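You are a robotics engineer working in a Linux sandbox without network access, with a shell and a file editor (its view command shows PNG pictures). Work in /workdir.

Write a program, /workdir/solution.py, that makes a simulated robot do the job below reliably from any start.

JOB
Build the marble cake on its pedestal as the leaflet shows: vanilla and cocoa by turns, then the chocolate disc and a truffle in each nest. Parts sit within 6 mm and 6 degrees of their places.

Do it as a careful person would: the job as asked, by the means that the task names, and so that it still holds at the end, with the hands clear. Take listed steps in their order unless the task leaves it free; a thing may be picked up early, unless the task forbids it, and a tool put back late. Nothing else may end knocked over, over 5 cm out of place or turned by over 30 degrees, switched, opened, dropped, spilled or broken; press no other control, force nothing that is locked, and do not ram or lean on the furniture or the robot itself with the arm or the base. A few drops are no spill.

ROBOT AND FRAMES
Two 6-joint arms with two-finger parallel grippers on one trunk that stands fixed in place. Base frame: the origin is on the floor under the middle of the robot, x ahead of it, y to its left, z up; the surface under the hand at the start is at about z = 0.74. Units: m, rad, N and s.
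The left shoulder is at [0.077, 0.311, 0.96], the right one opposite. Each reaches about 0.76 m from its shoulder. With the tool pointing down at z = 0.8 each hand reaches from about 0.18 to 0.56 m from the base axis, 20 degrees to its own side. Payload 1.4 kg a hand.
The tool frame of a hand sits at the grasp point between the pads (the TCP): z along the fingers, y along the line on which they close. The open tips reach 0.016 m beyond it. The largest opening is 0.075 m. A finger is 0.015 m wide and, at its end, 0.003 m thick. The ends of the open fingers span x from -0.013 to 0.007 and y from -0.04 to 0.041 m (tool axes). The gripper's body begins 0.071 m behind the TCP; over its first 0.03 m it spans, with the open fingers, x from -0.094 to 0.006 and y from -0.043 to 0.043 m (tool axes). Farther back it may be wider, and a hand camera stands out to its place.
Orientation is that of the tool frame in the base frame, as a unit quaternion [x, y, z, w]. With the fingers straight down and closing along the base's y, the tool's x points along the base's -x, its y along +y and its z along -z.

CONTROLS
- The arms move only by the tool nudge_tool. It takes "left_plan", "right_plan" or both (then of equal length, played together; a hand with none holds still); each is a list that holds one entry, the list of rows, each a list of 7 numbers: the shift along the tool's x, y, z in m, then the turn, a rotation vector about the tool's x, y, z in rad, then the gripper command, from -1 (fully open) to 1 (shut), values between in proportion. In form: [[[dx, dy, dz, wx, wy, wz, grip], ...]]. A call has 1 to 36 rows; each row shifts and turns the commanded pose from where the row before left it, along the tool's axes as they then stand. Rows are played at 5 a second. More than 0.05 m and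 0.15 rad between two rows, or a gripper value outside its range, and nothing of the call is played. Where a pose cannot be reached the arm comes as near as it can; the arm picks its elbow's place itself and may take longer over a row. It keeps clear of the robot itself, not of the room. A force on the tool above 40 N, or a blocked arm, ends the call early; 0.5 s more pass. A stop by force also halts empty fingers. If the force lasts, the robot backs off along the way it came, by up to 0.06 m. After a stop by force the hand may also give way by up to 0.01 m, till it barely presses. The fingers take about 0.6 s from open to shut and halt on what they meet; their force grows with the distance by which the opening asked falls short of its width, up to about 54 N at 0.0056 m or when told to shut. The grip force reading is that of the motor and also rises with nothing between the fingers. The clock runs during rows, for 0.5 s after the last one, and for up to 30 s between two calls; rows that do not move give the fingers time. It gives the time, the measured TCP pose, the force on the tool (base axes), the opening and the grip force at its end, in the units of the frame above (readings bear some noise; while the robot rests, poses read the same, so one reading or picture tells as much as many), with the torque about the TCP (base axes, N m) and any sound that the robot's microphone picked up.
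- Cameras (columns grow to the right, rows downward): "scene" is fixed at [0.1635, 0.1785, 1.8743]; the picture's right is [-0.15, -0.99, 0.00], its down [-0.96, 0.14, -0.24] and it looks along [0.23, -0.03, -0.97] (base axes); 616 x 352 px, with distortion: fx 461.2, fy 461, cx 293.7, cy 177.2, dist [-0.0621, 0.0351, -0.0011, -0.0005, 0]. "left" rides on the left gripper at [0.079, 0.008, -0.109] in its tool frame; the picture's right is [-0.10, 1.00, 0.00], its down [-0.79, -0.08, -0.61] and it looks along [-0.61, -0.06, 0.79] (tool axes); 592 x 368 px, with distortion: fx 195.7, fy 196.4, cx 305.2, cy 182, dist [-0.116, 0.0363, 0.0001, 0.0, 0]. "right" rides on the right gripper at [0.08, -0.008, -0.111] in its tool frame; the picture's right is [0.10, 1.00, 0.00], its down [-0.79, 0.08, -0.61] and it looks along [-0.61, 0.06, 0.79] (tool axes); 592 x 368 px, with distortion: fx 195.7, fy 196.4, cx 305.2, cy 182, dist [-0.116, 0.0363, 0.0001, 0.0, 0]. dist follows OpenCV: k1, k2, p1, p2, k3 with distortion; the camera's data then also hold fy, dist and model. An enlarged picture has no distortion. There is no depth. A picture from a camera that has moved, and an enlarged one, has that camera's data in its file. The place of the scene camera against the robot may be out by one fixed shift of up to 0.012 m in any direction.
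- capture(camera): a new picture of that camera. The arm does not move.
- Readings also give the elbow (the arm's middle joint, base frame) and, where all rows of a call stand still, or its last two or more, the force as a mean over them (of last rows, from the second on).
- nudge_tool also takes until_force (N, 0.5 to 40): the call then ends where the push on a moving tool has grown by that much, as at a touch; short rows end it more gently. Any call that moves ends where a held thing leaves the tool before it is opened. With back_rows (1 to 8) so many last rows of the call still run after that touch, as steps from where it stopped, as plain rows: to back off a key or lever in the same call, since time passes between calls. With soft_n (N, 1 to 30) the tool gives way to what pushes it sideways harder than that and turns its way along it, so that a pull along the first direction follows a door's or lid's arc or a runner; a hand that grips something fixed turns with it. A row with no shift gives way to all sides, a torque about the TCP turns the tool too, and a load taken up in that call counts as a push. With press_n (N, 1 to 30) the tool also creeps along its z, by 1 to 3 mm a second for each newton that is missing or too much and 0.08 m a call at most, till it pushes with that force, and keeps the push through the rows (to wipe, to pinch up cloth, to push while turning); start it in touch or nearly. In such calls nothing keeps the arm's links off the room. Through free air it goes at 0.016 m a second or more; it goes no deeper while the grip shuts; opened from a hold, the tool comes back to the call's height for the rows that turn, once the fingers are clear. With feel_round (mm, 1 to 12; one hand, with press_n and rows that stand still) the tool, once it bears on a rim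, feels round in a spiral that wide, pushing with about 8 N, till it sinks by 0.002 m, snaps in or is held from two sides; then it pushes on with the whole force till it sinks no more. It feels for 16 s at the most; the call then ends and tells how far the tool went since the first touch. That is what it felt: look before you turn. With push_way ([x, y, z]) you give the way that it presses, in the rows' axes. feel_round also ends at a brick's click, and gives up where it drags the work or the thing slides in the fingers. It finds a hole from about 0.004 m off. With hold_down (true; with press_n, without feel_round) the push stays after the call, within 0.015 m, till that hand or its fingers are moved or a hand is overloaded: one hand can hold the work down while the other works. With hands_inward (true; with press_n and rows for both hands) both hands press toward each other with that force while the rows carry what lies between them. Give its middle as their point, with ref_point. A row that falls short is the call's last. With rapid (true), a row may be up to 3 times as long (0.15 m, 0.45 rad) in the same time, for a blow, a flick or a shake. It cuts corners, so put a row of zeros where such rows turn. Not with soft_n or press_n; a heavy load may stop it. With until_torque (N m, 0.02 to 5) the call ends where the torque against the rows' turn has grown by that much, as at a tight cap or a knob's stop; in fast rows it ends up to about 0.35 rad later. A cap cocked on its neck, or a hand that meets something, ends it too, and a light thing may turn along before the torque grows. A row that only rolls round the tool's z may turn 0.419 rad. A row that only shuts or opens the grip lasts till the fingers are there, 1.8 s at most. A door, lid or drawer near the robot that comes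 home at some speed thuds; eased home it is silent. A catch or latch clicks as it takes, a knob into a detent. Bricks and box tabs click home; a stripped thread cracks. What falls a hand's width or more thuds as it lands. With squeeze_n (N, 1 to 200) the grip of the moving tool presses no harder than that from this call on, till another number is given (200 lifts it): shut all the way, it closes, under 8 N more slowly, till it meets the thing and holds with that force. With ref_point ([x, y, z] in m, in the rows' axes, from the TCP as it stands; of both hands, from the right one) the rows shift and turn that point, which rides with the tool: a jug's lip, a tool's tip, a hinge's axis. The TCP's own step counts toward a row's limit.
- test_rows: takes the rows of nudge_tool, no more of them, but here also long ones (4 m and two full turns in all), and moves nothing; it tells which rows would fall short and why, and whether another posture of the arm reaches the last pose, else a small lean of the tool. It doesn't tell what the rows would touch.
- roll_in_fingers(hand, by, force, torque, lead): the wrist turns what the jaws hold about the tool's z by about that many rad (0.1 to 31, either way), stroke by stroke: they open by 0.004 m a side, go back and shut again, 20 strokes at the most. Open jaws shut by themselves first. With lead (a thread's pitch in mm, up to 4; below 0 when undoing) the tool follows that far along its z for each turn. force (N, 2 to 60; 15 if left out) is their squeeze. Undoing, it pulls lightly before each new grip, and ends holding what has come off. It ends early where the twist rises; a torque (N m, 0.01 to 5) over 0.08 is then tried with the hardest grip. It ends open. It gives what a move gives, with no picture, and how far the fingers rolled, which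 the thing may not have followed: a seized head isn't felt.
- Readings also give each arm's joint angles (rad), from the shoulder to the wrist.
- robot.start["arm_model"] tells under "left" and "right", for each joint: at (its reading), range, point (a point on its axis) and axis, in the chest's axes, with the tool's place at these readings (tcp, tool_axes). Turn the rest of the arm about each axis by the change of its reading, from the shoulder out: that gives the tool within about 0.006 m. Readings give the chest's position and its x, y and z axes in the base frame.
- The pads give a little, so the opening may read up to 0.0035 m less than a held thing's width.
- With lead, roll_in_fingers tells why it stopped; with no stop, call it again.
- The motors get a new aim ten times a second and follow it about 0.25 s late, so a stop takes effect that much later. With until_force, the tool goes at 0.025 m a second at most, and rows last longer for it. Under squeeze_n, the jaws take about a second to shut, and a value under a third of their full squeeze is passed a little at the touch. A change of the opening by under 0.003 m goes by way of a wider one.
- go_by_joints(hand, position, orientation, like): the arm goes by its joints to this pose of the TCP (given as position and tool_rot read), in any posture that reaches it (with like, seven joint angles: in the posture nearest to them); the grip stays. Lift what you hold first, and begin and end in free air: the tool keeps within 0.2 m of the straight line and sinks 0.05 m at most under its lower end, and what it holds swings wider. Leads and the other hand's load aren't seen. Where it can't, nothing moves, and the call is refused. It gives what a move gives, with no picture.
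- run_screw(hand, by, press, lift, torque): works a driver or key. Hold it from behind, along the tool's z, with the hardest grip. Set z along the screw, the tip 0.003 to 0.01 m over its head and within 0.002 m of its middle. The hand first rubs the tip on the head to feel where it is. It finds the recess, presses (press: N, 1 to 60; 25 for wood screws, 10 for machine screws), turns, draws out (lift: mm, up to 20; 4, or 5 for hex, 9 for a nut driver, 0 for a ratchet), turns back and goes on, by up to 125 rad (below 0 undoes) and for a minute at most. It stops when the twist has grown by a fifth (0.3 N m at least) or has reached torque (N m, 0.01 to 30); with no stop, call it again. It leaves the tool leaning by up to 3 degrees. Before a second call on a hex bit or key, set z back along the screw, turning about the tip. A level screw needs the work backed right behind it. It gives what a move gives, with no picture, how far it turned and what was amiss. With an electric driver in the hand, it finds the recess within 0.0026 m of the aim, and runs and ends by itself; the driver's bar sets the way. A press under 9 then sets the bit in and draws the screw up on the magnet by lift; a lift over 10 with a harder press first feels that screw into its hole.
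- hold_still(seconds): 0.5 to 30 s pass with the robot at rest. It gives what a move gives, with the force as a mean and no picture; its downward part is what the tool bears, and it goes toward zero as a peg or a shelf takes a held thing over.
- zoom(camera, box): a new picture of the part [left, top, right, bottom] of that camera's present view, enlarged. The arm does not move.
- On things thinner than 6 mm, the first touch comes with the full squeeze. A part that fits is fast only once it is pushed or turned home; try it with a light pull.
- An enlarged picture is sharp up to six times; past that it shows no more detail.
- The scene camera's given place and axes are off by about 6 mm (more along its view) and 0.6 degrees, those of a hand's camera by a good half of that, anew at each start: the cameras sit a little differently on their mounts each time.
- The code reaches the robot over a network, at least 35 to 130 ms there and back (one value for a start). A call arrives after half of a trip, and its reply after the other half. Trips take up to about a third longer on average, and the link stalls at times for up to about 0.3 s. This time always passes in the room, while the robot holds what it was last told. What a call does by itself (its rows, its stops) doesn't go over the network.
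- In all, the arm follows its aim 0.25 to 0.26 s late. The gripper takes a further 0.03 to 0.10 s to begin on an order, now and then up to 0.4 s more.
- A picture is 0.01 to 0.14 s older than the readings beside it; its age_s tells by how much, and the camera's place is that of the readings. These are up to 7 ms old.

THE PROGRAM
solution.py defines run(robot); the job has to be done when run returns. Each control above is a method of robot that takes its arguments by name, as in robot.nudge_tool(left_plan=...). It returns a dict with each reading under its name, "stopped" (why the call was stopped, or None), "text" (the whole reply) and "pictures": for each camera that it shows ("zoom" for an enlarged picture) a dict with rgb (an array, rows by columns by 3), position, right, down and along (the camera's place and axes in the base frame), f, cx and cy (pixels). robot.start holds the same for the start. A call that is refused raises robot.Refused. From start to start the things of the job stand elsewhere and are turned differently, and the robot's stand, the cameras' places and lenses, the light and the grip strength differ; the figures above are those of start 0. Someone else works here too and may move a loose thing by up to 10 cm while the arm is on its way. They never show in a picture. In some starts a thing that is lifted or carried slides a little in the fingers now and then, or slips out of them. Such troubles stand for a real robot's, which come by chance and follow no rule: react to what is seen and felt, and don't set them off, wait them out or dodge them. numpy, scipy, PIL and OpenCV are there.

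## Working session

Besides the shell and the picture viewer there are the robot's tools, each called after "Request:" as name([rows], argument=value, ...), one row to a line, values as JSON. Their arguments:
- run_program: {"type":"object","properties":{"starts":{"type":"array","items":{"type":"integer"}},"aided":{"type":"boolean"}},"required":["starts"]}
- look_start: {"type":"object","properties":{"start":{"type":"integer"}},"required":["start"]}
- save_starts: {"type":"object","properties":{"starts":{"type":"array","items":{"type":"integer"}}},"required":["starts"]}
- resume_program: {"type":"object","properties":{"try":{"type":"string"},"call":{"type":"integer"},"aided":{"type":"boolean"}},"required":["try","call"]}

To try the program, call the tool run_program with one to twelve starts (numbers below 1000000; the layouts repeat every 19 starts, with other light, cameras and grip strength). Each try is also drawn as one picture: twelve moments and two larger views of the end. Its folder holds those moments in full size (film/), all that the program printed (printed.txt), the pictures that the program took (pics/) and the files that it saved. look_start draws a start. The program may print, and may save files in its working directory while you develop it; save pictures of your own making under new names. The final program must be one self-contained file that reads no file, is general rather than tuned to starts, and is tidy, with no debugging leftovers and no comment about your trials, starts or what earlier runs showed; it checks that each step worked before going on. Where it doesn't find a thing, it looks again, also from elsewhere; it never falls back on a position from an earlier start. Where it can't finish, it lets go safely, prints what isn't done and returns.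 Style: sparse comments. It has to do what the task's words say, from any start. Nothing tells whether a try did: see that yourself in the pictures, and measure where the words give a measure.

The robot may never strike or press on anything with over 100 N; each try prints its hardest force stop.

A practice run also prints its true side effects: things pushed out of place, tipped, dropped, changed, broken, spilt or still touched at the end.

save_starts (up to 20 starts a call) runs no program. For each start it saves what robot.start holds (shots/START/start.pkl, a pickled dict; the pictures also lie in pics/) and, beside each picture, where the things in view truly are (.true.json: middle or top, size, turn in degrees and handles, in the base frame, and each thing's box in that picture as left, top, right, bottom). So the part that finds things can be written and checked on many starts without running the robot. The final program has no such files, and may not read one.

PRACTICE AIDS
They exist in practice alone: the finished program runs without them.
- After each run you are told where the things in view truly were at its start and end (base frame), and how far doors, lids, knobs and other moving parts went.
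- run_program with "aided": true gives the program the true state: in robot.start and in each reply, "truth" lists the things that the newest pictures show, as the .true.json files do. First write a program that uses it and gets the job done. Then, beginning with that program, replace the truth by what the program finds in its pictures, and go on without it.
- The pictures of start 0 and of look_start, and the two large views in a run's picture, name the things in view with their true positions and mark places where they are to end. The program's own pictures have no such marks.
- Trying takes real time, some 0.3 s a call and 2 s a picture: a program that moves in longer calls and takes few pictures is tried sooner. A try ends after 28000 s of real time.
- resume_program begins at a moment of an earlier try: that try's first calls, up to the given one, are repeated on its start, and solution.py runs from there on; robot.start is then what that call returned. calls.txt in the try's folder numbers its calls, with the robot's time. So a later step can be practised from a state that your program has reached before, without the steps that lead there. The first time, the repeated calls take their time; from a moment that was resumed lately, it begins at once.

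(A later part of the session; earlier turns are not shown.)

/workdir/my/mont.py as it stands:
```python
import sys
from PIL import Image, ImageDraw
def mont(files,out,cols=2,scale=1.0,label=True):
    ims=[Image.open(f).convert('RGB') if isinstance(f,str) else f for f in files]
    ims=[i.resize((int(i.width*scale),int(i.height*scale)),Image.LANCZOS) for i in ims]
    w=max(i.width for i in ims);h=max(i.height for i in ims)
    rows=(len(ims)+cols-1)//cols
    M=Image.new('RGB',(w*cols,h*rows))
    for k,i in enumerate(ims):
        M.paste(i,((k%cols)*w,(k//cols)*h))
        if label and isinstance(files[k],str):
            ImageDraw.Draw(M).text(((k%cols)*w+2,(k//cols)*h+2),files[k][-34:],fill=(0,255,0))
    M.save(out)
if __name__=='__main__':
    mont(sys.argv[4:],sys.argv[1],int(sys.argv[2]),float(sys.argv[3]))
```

```bash
cd /workdir; python my/show.py 009_start46 17 009_start39 17 009_start44 17 009_start42 27| sed -E 's/0\././g' | cut -c1-500
```

```text
009_start46 17 P0*:.55/.49/89 D1*:.13/.12/277 D1*:.14/.14/276 D1*:.15/.14/274 D1*:.13/.13/276 D1*:.14/.13/279 D1*:.12/.11/280 D1*:.10/.10/260 D1*:.11/.10/255 D1*:.13/.13/252 D1*:.14/.14/258 D1*:.12/.12/264 D1*:.11/.11/264 sc5*:.97/.97/152 sv6*:.99/.98/113 sc7*:.97/.97/152 cv8*:1.00/1.00/84 cc9*:1.00/1.00/24 cc9*:.50/.50/30 cv10*:.29/.28/84 t11*:1.00/1.00/43 t11*:1.00/1.00/46 t11*:1.00/1.00/38
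009_start39 17 P0*:.61/.60/109 D1*:.09/.09/285 D1*:.09/.09/284 D1*:.10/.10/283 D1*:.10/.09/285 D1*:.09/.09/284 D1*:.09/.08/284 D1*:.10/.10/168 D1*:.11/.11/165 D1*:.11/.11/175 D1*:.14/.14/135 D1*:.14/.13/158 D1*:.11/.11/158 Lc3*:.12/.12/135 sc5*:.98/.96/165 sv6*:.94/.91/107 sc7*:1.00/1.00/69 cv8*:1.00/1.00/82 cc9*:1.00/1.00/82 t11*:1.00/1.00/29 t11*:1.00/1.00/48 t11*:1.00/1.00/49
009_start44 17 P0*:.52/.47/119 D1*:.16/.15/279 D1*:.16/.15/277 D1*:.16/.15/274 D1*:.16/.16/275 D1*:.14/.14/279 D1*:.14/.12/280 D1*:.12/.12/242 D1*:.12/.12/233 D1*:.12/.12/232 D1*:.13/.13/239 D1*:.13/.13/246 D1*:.12/.11/243 sc5*:.99/.98/151 sc7*:.96/.96/152 cv8*:.93/.93/86 cv10*:1.00/1.00/84 t11*:1.00/1.00/33 t11*:.97/.96/29 t11*:.25/.25/84
009_start42 27 sv6:.97/.96/112 sc7:1.00/1.00/63 cv8:.98/.98/82 cc9:1.00/1.00/57 cv10:1.00/1.00/82 t11:1.00/1.00/84 t12:1.00/1.00/80 t13:1.00/1.00/80 t14:1.00/1.00/84 t15*:1.00/1.00/39
```

View /workdir/my/a.png

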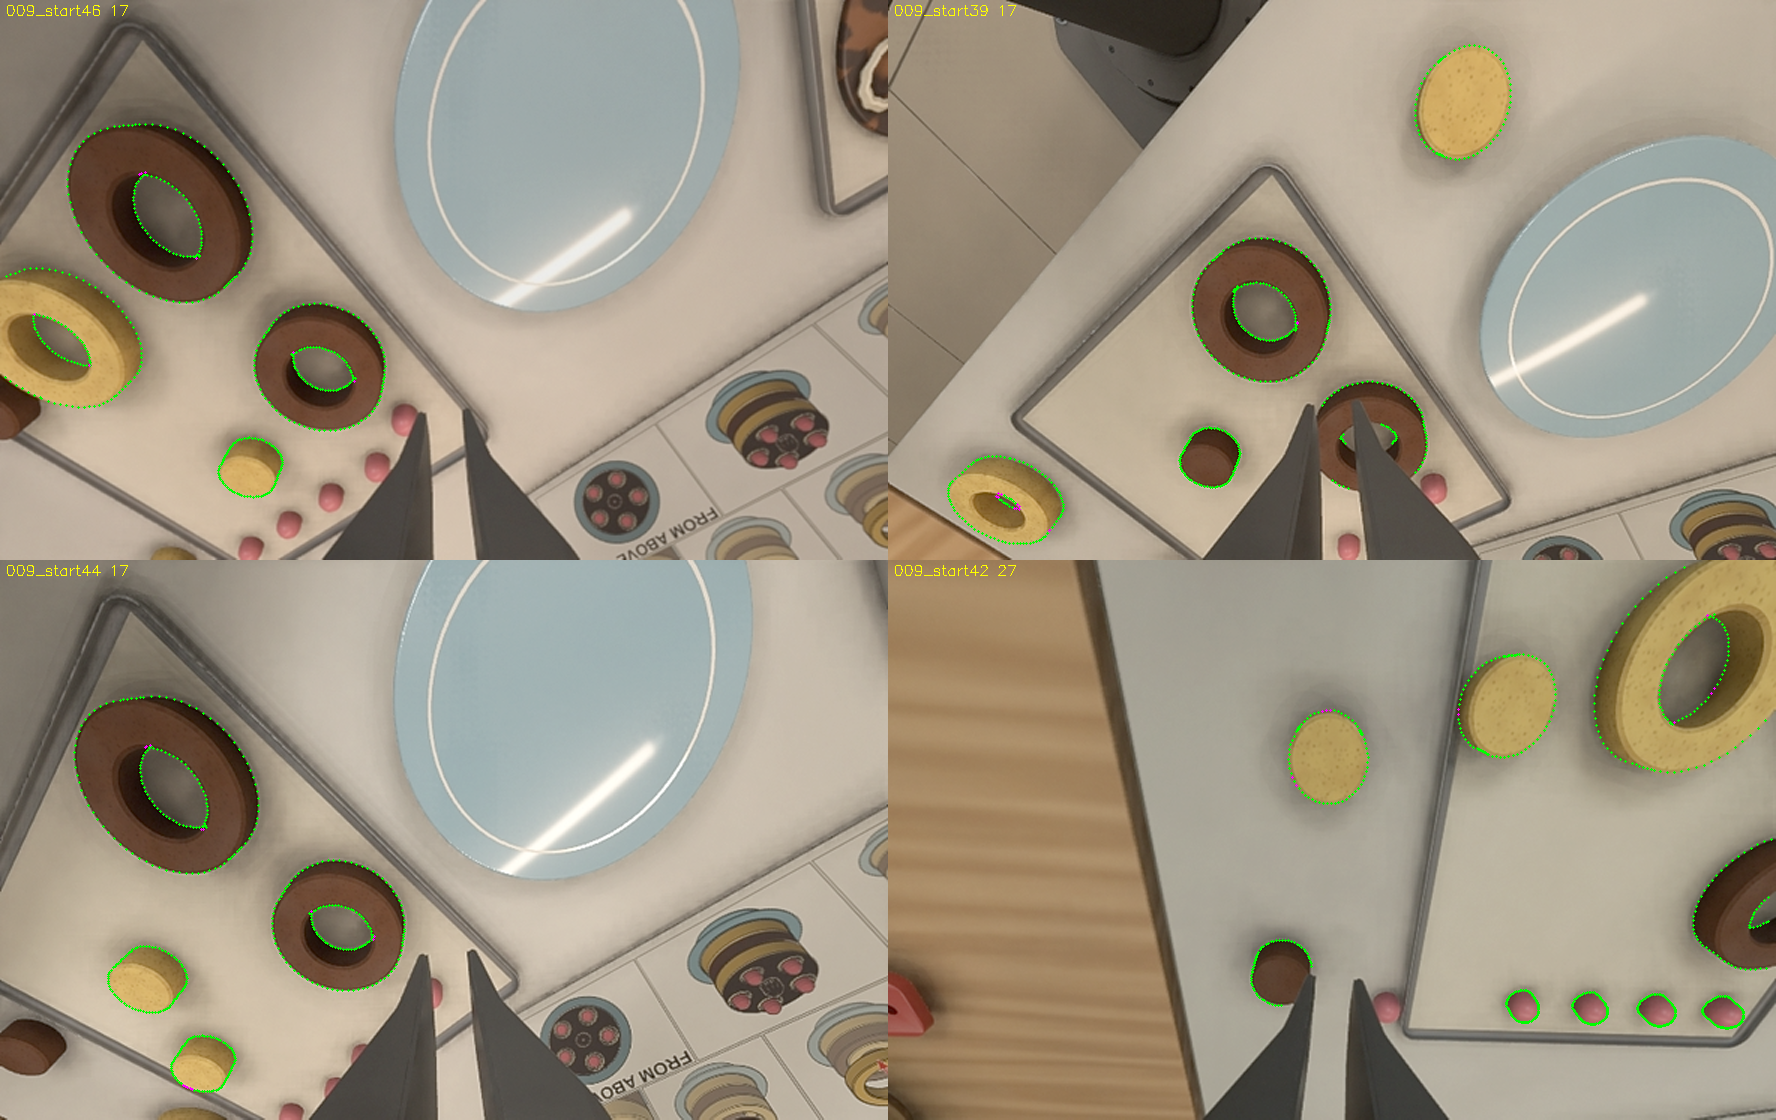

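```bash
cd /workdir && ls && wc -l src/*.py && cat src/1_geo.py
```

```text
__pycache__
cake.py
cakedev.py
mk.sh
my
pics
runs
shots
solution.py
src
start0
  267 src/1_geo.py
  176 src/2_vis.py
  250 src/3_arm.py
  306 src/4_world.py
  405 src/5_job.py
   94 src/dev.py
 1498 total
"""Builds the marble cake with the left hand; the right hand passes on what lies out of its reach.

The hand cameras follow the outline of every part, and one Kalman filter holds the places of
the parts together with the errors of both arms' readings.
"""
import itertools
from collections import Counter, namedtuple
from contextlib import suppress
from operator import attrgetter, itemgetter

import cv2
import numpy as np
from numpy.linalg import inv, norm
from scipy.spatial.transform import Rotation

TABLE, TRAY_FLOOR, TRAY_RIM = 0.74, 0.003, 0.011
DOWN = np.diag([-1.0, 1.0, -1.0])
UP = np.array([0.0, 0.0, 1.0])
PLAIN, VANILLA, COCOA, MARBLED, PINK, BLUE, BLACK = range(7)
COLOUR_NAMES = ("plain", "vanilla", "cocoa", "chocolate", "pink", "blue", "black")


class Setback(Exception):
    """A step did not work out and may be tried again."""


# Geometry. A twist is a shift of a frame's origin followed by a rotation vector, in base axes.

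def rot(vector):
    return cv2.Rodrigues(np.array(vector, float))[0]


def rx(angle):
    return rot([angle, 0, 0])


def ry(angle):
    return rot([0, angle, 0])


def rz(angle):
    return rot([0, 0, angle])


def pose(axes=np.eye(3), origin=(0, 0, 0)):
    frame = np.eye(4)
    frame[:3, :3], frame[:3, 3] = axes, origin
    return frame


def apply(frame, points):
    return np.asarray(points) @ frame[:3, :3].T + frame[:3, 3]


def unit(vectors):
    return vectors / (norm(vectors, axis=-1, keepdims=True) + 1e-12)


def twist(goal, start):
    turn = Rotation.from_matrix(goal[:3, :3] @ start[:3, :3].T).as_rotvec()
    return np.r_[goal[:3, 3] - start[:3, 3], turn]


def shifted(frame, by):
    return pose(rot(by[3:]) @ frame[:3, :3], frame[:3, 3] + by[:3])


def raised(frame, height):
    return pose(frame[:3, :3], frame[:3, 3] + height * UP)


def carried(lever):
    """Maps a twist to the twist of a point that rides along at that lever."""
    matrix = np.eye(6)
    matrix[:3, 3:] = [[0, lever[2], -lever[1]], [-lever[2], 0, lever[0]], [lever[1], -lever[0], 0]]
    return matrix


def lean(frame):
    return np.arccos(np.clip(frame[2, 2], -1, 1))


def leaning(axis):
    """The shortest rotation that takes the vertical to that axis."""
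    return rot(unit(np.cross(UP, axis)) * np.arccos(np.clip(axis[2], -1, 1)))


def bearing(vector):
    return np.arctan2(vector[1], vector[0])


def apart(a, b):
    return norm(a[:2, 3] - b[:2, 3])


def ramp(value, zero, one):
    return np.clip((value - zero) / (one - zero), 0, 1)


def lattice(*axes):
    return np.array(list(itertools.product(*axes)))


def circles(radii, heights):
    return np.array([(r * np.cos(a), r * np.sin(a), z) for a, r, z in lattice(np.arange(24) * np.pi / 12, radii, heights)])


# Shapes. A thing's frame lies in the middle of its underside.

class Solid:
    """A closed (radius, height) profile in mm, turned about an upright axis."""

    def __init__(self, profile, count, plain=False, at=(0, 0, 0)):
        self.corners = np.array(profile) / 1000
        self.sides = np.roll(self.corners, -1, 0) - self.corners
        self.normals = unit(self.sides[:, ::-1] * [1, -1])
        self.count, self.plain, self.at = count, plain, np.array(at)
        radii, heights = self.corners.T
        self.middle = UP * (heights.min() + heights.max()) / 2
        self.bound = np.hypot(radii, heights - self.middle[2]).max()

    def contour(self, eye):
        """Points where the surface turns away from the eye, and the way outward at each."""
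        eye = eye - self.at
        away, to_eye = max(np.hypot(*eye[:2]), 1e-9), bearing(eye)
        (r, z), (nr, nz) = self.corners.T, self.normals.T
        angles = np.arange(self.count) * 2 * np.pi / self.count
        facing = nr * (away * np.cos(angles - to_eye)[:, None] - r) + nz * (eye[2] - z) > 0
        i, k = np.nonzero((facing != np.roll(facing, 1, 1)) & (r > 0))
        out = np.c_[np.cos(angles[i]), np.sin(angles[i])]
        points = np.c_[out * r[k, None], z[k]]
        normals = unit(np.cross(np.c_[-out[:, 1], out[:, 0], 0 * k], points - eye))
        mean = (self.normals + np.roll(self.normals, 1, 0))[k]
        normals *= np.sign(np.sum(normals * np.c_[out * mean[:, :1], mean[:, 1]], 1))[:, None]
        rows = [np.c_[points, normals]]
        spacing = 2 * np.pi * r.max() / self.count
        for k in np.nonzero((abs(nr) > 1e-6) & (r + self.sides[:, 0] / 2 > 0))[0]:
            cosine = (r[k] - nz[k] * (eye[2] - z[k]) / nr[k]) / away
            count = round(norm(self.sides[k]) / spacing) if abs(cosine) < 1 else 0
            for j, sign in itertools.product(range(count), (1, -1)):
                radius, height = self.corners[k] + self.sides[k] * (j + 0.5) / count
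                angle = to_eye + sign * np.arccos(cosine)
                c, s = np.cos(angle), np.sin(angle)
                rows.append([radius * c, radius * s, height, nr[k] * c, nr[k] * s, nz[k]])
        rows = np.vstack(rows)
        return rows[:, :3] + self.at, rows[:, 3:]

    def cast(self, eye, rays):
        """Distance along each ray to the surface."""
        eye = eye - self.at
        depths = np.full(len(rays), np.inf)
        middle = self.middle - eye
        near = middle @ middle - (rays @ middle) ** 2 < self.bound ** 2
        if not near.any():
            return depths
        flat, rise = rays[near, :2], rays[near, 2:]
        a, b, c = np.sum(flat ** 2, 1)[:, None], flat @ eye[:2, None], eye[:2] @ eye[:2]
        (r, z), (dr, dz) = self.corners.T, self.sides.T
        with np.errstate(all="ignore"):
            to_plane = (z - eye[2]) / rise
            on_plane = (np.sqrt(a * to_plane ** 2 + 2 * b * to_plane + c) - r) / dr
            p, q = r + dr / dz * (eye[2] - z), dr / dz * rise
            a, b, c = a - q * q, b - p * q, c - p * p
            to_cone = (-b - np.sign(dz) * np.sqrt(b * b - a * c)) / a
            depth = np.where(dz == 0, to_plane, to_cone)
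            share = np.where(dz == 0, on_plane, (eye[2] + to_cone * rise - z) / dz)
        hit = (share >= 0) & (share <= 1) & (depth > 0)
        depths[near] = np.where(hit, depth, np.inf).min(1)
        return depths


def ring(hole, radius, count):
    inner = [(hole + 2.2, 28), (hole, 25.8), (hole, 1.7), (hole + 1.7, 0)] if hole else [(0, 28), (0, 0)]
    return Solid([(radius - 1.7, 0), (radius, 1.7), (radius, 25.8), (radius - 2.2, 28)] + inner, count)


class Kind:
    """A sort of thing: its look, its bulk as tubes (hole, radius, height) and how it is handled.

    It is pinched over a width at a distance from its axis, with the fingertips at a height
    and the pads bearing a depth above them. Its seat in the cake may have a rim.
    """

    def __init__(self, name, solids, tubes, pinch=(0, 0, 0, 0), rim=0):
        self.name, self.solids, self.tubes = name, solids, np.array(tubes) / 1000
        self.hole, self.radius, self.height = self.tubes[0]
        self.top = self.tubes[:, 2].max()
        self.faces = circles(np.linspace(self.hole, self.radius, 4), (0, self.height))
        self.width, self.off_axis, self.tips, self.depth = np.array(pinch) / 1000
        self.rim = rim / 1000


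NESTS = [rz(k * 2 * np.pi / 5) @ [0.046, 0, 0] for k in range(5)]
NEST_PROFILE = [(13.2, 7), (16.1, 7), (17.3, 8.4), (16.1, 10.3), (13.2, 10.3), (12, 8.4)]
DISC_PROFILE = [(0, 0), (65.5, 0), (66, 1), (66, 3.8), (64.8, 5), (12.5, 5), (12.5, 19), (9, 27), (0, 35)]
DOME_PROFILE = [(10.6 * np.cos(a), 11 + 11.3 * np.sin(a)) for a in np.arange(8) * np.pi / 16]

PEDESTAL = Kind("pedestal", [Solid([(0, 30), (60, 30), (81, 35), (84, 38.5), (83, 40), (0, 40)], 120),
                             Solid([(0, 0), (55.5, 0), (55.5, 5), (30, 20), (30, 30), (0, 30)], 4),
                             Solid([(65.8, 40), (67.3, 40), (67.3, 40.1), (65.8, 40.1)], 48, True)],
                [(0, 84, 40)])
LARGE = Kind("large ring", [ring(44.5, 65, 96)], [(44.5, 65, 28)], (21, 54.75, 11, 13))
SMALL = Kind("small ring", [ring(22.8, 43, 72)], [(23, 43, 28)], (20.5, 33, 18, 7), 28)
CORE = Kind("core", [ring(0, 21.4, 60)], [(0, 21.4, 28)], (42.5, 0, 18, 5), 28)
DISC = Kind("disc", [Solid(DISC_PROFILE, 96)] + [Solid(NEST_PROFILE, 20, True, at) for at in NESTS],
            [(0, 66, 10.4), (0, 12.5, 35)], (26, 0, 10, 4))
TRUFFLE = Kind("truffle", [Solid([(0, 0), (10.6, 0), *DOME_PROFILE, (0, 22.3)], 48)],
               [(0, 10.6, 22.3)], (21, 0, 5, 3), 5.4)

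RECIPE = [(LARGE, VANILLA), (SMALL, COCOA), (CORE, VANILLA),
          (LARGE, COCOA), (SMALL, VANILLA), (CORE, COCOA),
          (LARGE, VANILLA), (SMALL, COCOA), (CORE, VANILLA),
          (DISC, MARBLED)] + [(TRUFFLE, PINK)] * len(NESTS)


class Thing:
    def __init__(self, kind, colour):
        self.kind, self.colour = kind, colour
        self.pose = self.last_pose = self.slot = None

    @property
    def centre(self):
        return apply(self.pose, UP * self.kind.height / 2)

    @property
    def lies(self):
        return lean(self.pose) > 1.0

    @property
    def ground(self):
        """The point under its centre, at the height where it rests."""
        angle = lean(self.pose)
        return self.centre - UP * (self.kind.height / 2 * abs(np.cos(angle)) + self.kind.radius * np.sin(angle))

    def forget(self):
        self.pose, self.last_pose = None, self.pose

    def __str__(self):
        return f"{self.kind.name} ({COLOUR_NAMES[self.colour]})"


# Sections of a finger in the tool frame: z, the span in x, the span in y beyond the pad.
FINGER = [(0.016, (-0.008, 0.0057), (0, 0.003)), (-0.011, (-0.030, 0.006), (0, 0.008)),
          (-0.055, (-0.070, 0.006), (0.002, 0.022)), (-0.067, (-0.094, 0.006), (0.002, 0.022))]
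FINGER_EDGE = np.array([(-36, 1, -19), (-7.9, 0, 16), (5.7, 0, 16), (5.8, 2.7, 16),
                        (5.85, 7.5, -11.3), (6.2, 15.8, -32)]) / 1000
PAD = np.array([(-21.7, 0, -1), (-7.9, 0, 16), (5.7, 0, 16), (5.7, 0, -1)]) / 1000
BODY = lattice(np.linspace(-0.094, 0.006, 6), np.linspace(-0.06, 0.06, 7), (-0.068, -0.13))
CAMERA = lattice((0.04, 0.075, 0.11), (-0.024, 0, 0.024), (-0.105, -0.14))
MOTOR = lattice(np.linspace(-0.02, 0.1, 8), np.linspace(-0.035, 0.035, 5), (-0.035, 0))  # from the wrist


def finger_pieces(opening):
    """Pairs of neighbouring sections of both fingers, four corners each."""
    for sign in (-1, 1):
        cuts = np.array([[(x, sign * (opening / 2 + y), z) for x in xs for y in ys] for z, xs, ys in FINGER])
        yield from zip(cuts, cuts[1:])


def hand_points(opening):
    points = [BODY, CAMERA]
    for (low, high), share in itertools.product(finger_pieces(opening), (0, 0.25, 0.5, 0.75)):
        cut = low + share * (high - low)
        points += [cut, (cut[:2] + cut[2:]) / 2]
    return np.vstack(points)
```

```bash
cd /workdir && cat src/4_world.py
```

```text
# Knowing where things are. Spreads are standard deviations of a twist.

def spread(across, height, tilt, turn):
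    return np.diag(np.square([across, across, height, tilt, tilt, turn]))


SHAPE_ERROR = spread(0.0003, 0.0003, 0.005, 0.005)
STILL = spread(0.00015, 0.00005, 0.0005, 0.001)
NUDGED = spread(0.006, 0.001, 0.02, 0.1)
LEVEL = spread(0.02, 0.002, 0.004, 0.1)
ASKEW = spread(0.02, 0.012, 0.2, 0.1)
LYING = spread(0.02, 0.008, 0.06, 0.3)
# Ways in which a hold changes: a slide any way, a slide downward, a turn, and a handicap.
HOLD_CHANGES = [(0.0004, 0, 0.01, 0), (0.0012, 0.005, 0.04, 0.06), (0.005, 0.005, 0.15, 0.25)]
CELL = 0.002
GRID = np.stack(np.meshgrid(np.arange(0.16, 0.70, CELL), np.arange(-0.56, 0.84, CELL), [TABLE],
                            indexing="ij"), -1)[:, :, 0]


def merit(match):
    return match.share - match.step @ inv(match.prior) @ match.step / 150


def stances(thing, place):
    """Ways in which a thing may rest at a place: the pose, its spread and a handicap."""
    kind = thing.kind
    turns = np.arange(6 if kind is DISC else 1) * np.pi / 15
    ways = [(pose(rz(turn), place), LEVEL, 0) for turn in turns]
    if thing.last_pose is not None and kind is not PEDESTAL:
        ways += [(pose(rz(turn), place), ASKEW, 0.08) for turn in turns]
        tilt, middle, extra = (1.6, kind.radius, LYING) if kind in (CORE, TRUFFLE) else (0.6, kind.height / 2, ASKEW)
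        for way, turn in itertools.product(np.arange(4 if kind is CORE else 8) * np.pi / 4, turns[::2]):
            axes = rz(way) @ ry(tilt) @ rz(turn)
            ways.append((pose(axes, place + UP * middle - axes[:, 2] * kind.height / 2), extra, 0.08))
    return ways


def cell_distances(point):
    return norm(GRID[..., :2] - point[:2], axis=-1)


def local_mean(values, seen, mask, least_seen):
    """Round each cell, the mean of the values that were seen under the mask."""
    total, share = (cv2.filter2D(layer.astype(np.float32), -1, mask / mask.sum(), borderType=cv2.BORDER_CONSTANT)
                    for layer in (values * seen, seen))
    return total / np.maximum(share, least_seen)


class World:
    def __init__(self, arms):
        self.arms = arms
        self.pedestal = Thing(PEDESTAL, BLUE)
        self.parts = [Thing(*entry) for entry in RECIPE]
        self.things = sorted([self.pedestal] + self.parts, key=lambda thing: -thing.kind.radius)
        self.built = []
        self.ground = np.full(GRID.shape[:2], np.nan)  # contrast of the bare surface: high on a tray's rim
        variances = []
        for member in [*arms, *self.things]:
            own = ARM_ERRORS ** 2 if member in arms else np.zeros(6)
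            member.slot = slice(len(variances), len(variances) + len(own))
            variances += list(own)
        self.cov = np.diag(variances)

    @property
    def known(self):
        return [thing for thing in self.things if thing.pose is not None]

    @property
    def standing(self):
        return [thing for thing in self.known if all(arm.held is not thing for arm in self.arms)]

    def seats(self, index):
        """The places where the part with that number in the recipe may sit."""
        built, pedestal, kind = self.built, self.pedestal, RECIPE[index][0]
        if pedestal.pose is None:
            raise Setback("the pedestal was not found")
        if kind is TRUFFLE:
            nests = apply(built[RECIPE.index((DISC, MARBLED))].pose, NESTS) + 0.005 * UP
            return [pose(origin=nest) for nest in sorted(nests, key=lambda nest: -nest[1])]
        if kind in (SMALL, CORE):
            return [pose(origin=built[index - 1].pose[:3, 3])]
        below = built[index - 3] if index else pedestal
        return [pose(origin=[*pedestal.pose[:2, 3], below.pose[2, 3] + below.kind.height])]

    def seat_near(self, index, frame):
        return min(self.seats(index), key=lambda seat: apart(seat, frame))

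    def vacancies(self):
        """The free seats for the part that comes next."""
        filled = [part.pose for part in self.standing if part in self.built and part.kind is TRUFFLE]
        return [seat for seat in self.seats(len(self.built)) if all(apart(seat, other) > 0.02 for other in filled)]

    def is_due(self, thing):
        return thing not in self.built and (thing.kind, thing.colour) in RECIPE[len(self.built):][:1]

    def put(self, thing, frame, cov):
        thing.pose = frame
        self.cov[thing.slot] = self.cov[:, thing.slot] = 0
        self.cov[thing.slot, thing.slot] = cov

    def doubt(self, things):
        for thing in things:
            self.cov[thing.slot, thing.slot] += spread(0.001, 0, 0, 0.02)

    def relation(self, arm, thing):
        """How the filter's unknowns move the thing in the arm's picture."""
        rows = np.zeros((6, len(self.cov)))
        rows[:, arm.slot] = -carried(thing.pose[:3, 3] - arm.tool[:3, 3]) @ arm.error_model(arm.q)[1]
        rows[:, thing.slot] = np.eye(6)
        return rows

    def measure(self, arm, view, thing, extra):
        rows = self.relation(arm, thing)
        blur = max(1, norm(thing.pose[:3, 3] - view.eye) / 0.18) ** 2
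        prior = rows @ self.cov @ rows.T + blur * SHAPE_ERROR + extra
        return view.fit(lambda frame: view.outline(thing, frame, self.known), thing.pose, prior, thing.kind.radius)

    def accept(self, arm, view, thing, match, extra):
        self.cov[thing.slot, thing.slot] += extra
        gain = self.cov @ self.relation(arm, thing).T @ inv(match.prior)
        self.cov -= gain @ (match.prior - match.cov) @ gain.T
        self.cov = (self.cov + self.cov.T) / 2
        change = gain @ match.step
        for other in self.arms:
            other.errors += change[other.slot]
        for other in self.standing:
            other.pose = shifted(other.pose, change[other.slot])
        self.ride(arm, view)

    @staticmethod
    def ride(arm, view):
        view.pose = arm.tool @ arm.mount
        if arm.held:
            arm.held.pose = arm.tool @ arm.hold

    def look(self, arm, box):
        view = arm.picture(box)
        for block in [BODY, *(np.vstack(piece) for piece in finger_pieces(arm.opening))]:
            view.hide(block, 0.015)
        self.let_drift(arm)
        self.ride(arm, view)
        if arm.held:
            self.follow_held(arm, view)
        for thing in self.standing:
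            self.follow(arm, view, thing)
        if box is WIDE:
            self.discover(arm, view)
            self.map_ground(view)
        return view

    def let_drift(self, arm):
        kept = 0.9 * np.exp(-norm(arm.q - arm.q_seen) / 0.3)
        drift = slice(arm.slot.stop - 6, arm.slot.stop)
        self.cov[drift] *= kept
        self.cov[:, drift] *= kept
        self.cov[drift, drift] += np.diag((1 - kept ** 2) * DRIFT ** 2)
        self.cov[arm.slot, arm.slot] += np.diag((1 - kept) * (0.01 * ARM_ERRORS) ** 2)
        arm.errors[-6:] *= kept
        arm.q_seen = arm.q

    def follow(self, arm, view, thing):
        """Refines a thing's place, or forgets it if the picture shows that it has gone."""
        to_eye = view.eye - thing.centre
        if norm(to_eye) > 0.5 or unit(to_eye)[2] < 0.45:
            return
        extra, match = STILL, self.measure(arm, view, thing, STILL)
        shown = match.count / thing.kind.solids[0].count
        if shown < 0.3:
            return
        if merit(match) < 0.75:
            again = self.measure(arm, view, thing, NUDGED)
            if merit(again) > max(merit(match) + 0.12, 0.6):
                extra, match = NUDGED, again
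        fixed = self.built and thing in [self.pedestal, *self.built] and thing.kind is not TRUFFLE
        if shown > 0.5 and merit(match) < 0.72 and not fixed:
            thing.last_pose = thing.pose
            if self.identify(arm, view, thing, [thing.ground], max(merit(match) + 0.15, 0.7)):
                return
            if merit(match) <= 0.45:
                thing.forget()
        if merit(match) > 0.45:
            self.accept(arm, view, thing, match, extra)

    def follow_held(self, arm, view):
        part, axes = arm.held, np.kron(np.eye(2), arm.tool[:3, :3])
        from_fingers = axes @ carried(arm.hold[:3, 3] - [0, 0, 0.01])
        trials = []
        for slide, sink, turn, handicap in HOLD_CHANGES:
            extra = np.diag(np.square([slide, slide / 4, slide, turn / 3, turn, turn / 3]))
            prior = axes @ arm.hold_cov @ axes.T + from_fingers @ extra @ from_fingers.T + spread(0, sink, 0, 0)
            match = view.fit(lambda frame: view.outline(part, frame, self.known), part.pose, prior, part.kind.radius)
            trials.append((merit(match) - handicap, match))
            if merit(match) > 0.8:
                break
        match = max(trials, key=itemgetter(0))[1]
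        arm.hold_lost = merit(match) < 0.35 and match.count > 24
        if merit(match) > 0.45:
            arm.hold = inv(arm.tool) @ shifted(part.pose, match.step)
            arm.hold_cov = axes.T @ match.cov @ axes
            self.ride(arm, view)

    @staticmethod
    def patch(view):
        """The cells of the table that the camera sees steeply enough."""
        near = cell_distances(view.eye) < 1.3 * (view.eye[2] - TABLE)
        return np.ix_(near.any(1), near.any(0))

    def sightings(self, view, thing, level):
        """Places at a level over the table where the thing's colour shows in its shape, unexplained."""
        kind, cells = thing.kind, GRID[self.patch(view)] + UP * level
        points = cells + UP * kind.height * (1 if kind is PEDESTAL else 0.5)
        shown = view.shows(points).astype(np.float32)
        colour = likeness(view.sample(view.project(points)), thing.colour) * shown
        coloured = colour > 0
        colour[coloured] *= ~alike(cast(self.known, view.eye, unit(points[coloured] - view.eye))[1], thing.colour)
        half = int(kind.radius / CELL) + 6
        radii = CELL * np.hypot(*np.mgrid[-half:half + 1, -half:half + 1])
        body = (radii >= kind.hole) & (radii <= kind.radius)
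        around = ~body & (radii < half * CELL)
        score = local_mean(colour, shown, body, 0.7) - 0.7 * local_mean(colour, shown, around, 0.7)
        for _ in range(3):
            peak = np.unravel_index(score.argmax(), score.shape)
            if score[peak] < 0.35:
                return
            yield cells[peak]
            score[norm(cells - cells[peak], axis=-1) < 1.5 * kind.radius] = 0

    def discover(self, arm, view):
        """Looks for the things whose places are unknown; a lost part may lie on others or in its seat."""
        absent = set()
        for thing in self.things:
            if thing.pose is not None or (thing.kind, thing.colour) in absent:
                continue
            storeys = np.arange(1 if thing.last_pose is None else 5)
            levels = [0] if thing.kind is PEDESTAL else TRAY_FLOOR + 0.031 * storeys
            places = [place for level in levels for place in self.sightings(view, thing, level)]
            if places and self.built and self.is_due(thing):
                places = [seat[:3, 3] for seat in self.vacancies()] + places
            self.put(thing, None, 0)
            if not self.identify(arm, view, thing, places, 0.7):
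                absent.add((thing.kind, thing.colour))

    def identify(self, arm, view, thing, places, least):
        """Takes the place and stance that fit the thing best, if they score at least that much."""
        best = (least, thing.pose, None, None)
        for frame, extra, handicap in (stance for place in places for stance in stances(thing, place)):
            thing.pose = frame
            match = self.measure(arm, view, thing, extra)
            score = merit(match) - handicap
            enough = thing.kind.solids[0].count * (1.1 if thing.kind is TRUFFLE else 0.75 if handicap else 0.6)
            if score > best[0] and match.count > enough and self.supports(thing, shifted(frame, match.step)):
                best = (score, frame, match, extra)
                if score > 0.88:
                    break
        _, thing.pose, match, extra = best
        if match:
            self.accept(arm, view, thing, match, extra)
        return bool(match)

    def supports(self, thing, frame):
        """Whether a thing that has moved would rest on something in that pose, without sinking into it."""
        if thing.last_pose is None:
            return True
        points = apply(frame, thing.kind.faces)
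        gap, height = self.gaps(points, thing).min(), points[:, 2].min() - TABLE
        return (gap < 0.008 or height < 0.02) and gap > -0.008 and height > -0.02

    def map_ground(self, view):
        for thing in self.known:
            rims = [circles([radius], (0, height)) for _, radius, height in thing.kind.tubes]
            view.hide(apply(thing.pose, np.vstack(rims)), 0.005)
        patch = self.patch(view)
        points = GRID[patch] + 0.007 * UP
        level = np.log(view.sample(view.project(points)).mean(-1) + 0.1)
        contrast = cv2.morphologyEx(level, cv2.MORPH_GRADIENT, np.ones((3, 3), np.uint8))
        shown = cv2.erode(view.shows(points).astype(np.uint8), None) > 0
        self.ground[patch] = np.where(shown, contrast, self.ground[patch])

    def vacate(self, part):
        """Notes that the table is flat where the part stood."""
        if part.ground[2] < TABLE + TRAY_RIM and lean(part.pose) < 0.03:
            self.ground[cell_distances(part.centre) < part.kind.radius] = 0

    def rim_distances(self):
        """For each cell of the table, how far it is from a straight band of contrast: a tray's rim."""
        rim = np.zeros(self.ground.shape, bool)
        for angle in np.arange(12) * np.pi / 12:
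            end = np.round(18 * rz(angle)[0, :2]).astype(int)
            line = cv2.line(np.zeros((37, 37), np.uint8), 18 - end, 18 + end, 1)
            band = local_mean(self.ground > 0.3, np.isfinite(self.ground), line, 0.45) > 0.75
            rim |= (cv2.dilate(band.astype(np.uint8), line[7:-7, 7:-7]) > 0) & ~(self.ground < 0.25)
        return CELL * cv2.distanceTransform((~rim).astype(np.uint8), cv2.DIST_L2, 3)

    def gaps(self, points, skip=None):
        """Distance from the points to each tube of the standing things, and to the robot's base plate."""
        gaps = [np.maximum(points[:, 0] - 0.175, points[:, 2] - 0.875).min()]
        for thing in self.standing:
            if thing is not skip:
                x, y, z = ((points - thing.pose[:3, 3]) @ thing.pose[:3, :3]).T
                radii = np.hypot(x, y)
                for hole, radius, height in thing.kind.tubes:
                    beside = np.maximum(radii - radius, hole - radii if hole else -1)
                    gaps.append(np.maximum(beside, np.maximum(z - height, -z)).min())
        return np.array(gaps)
```

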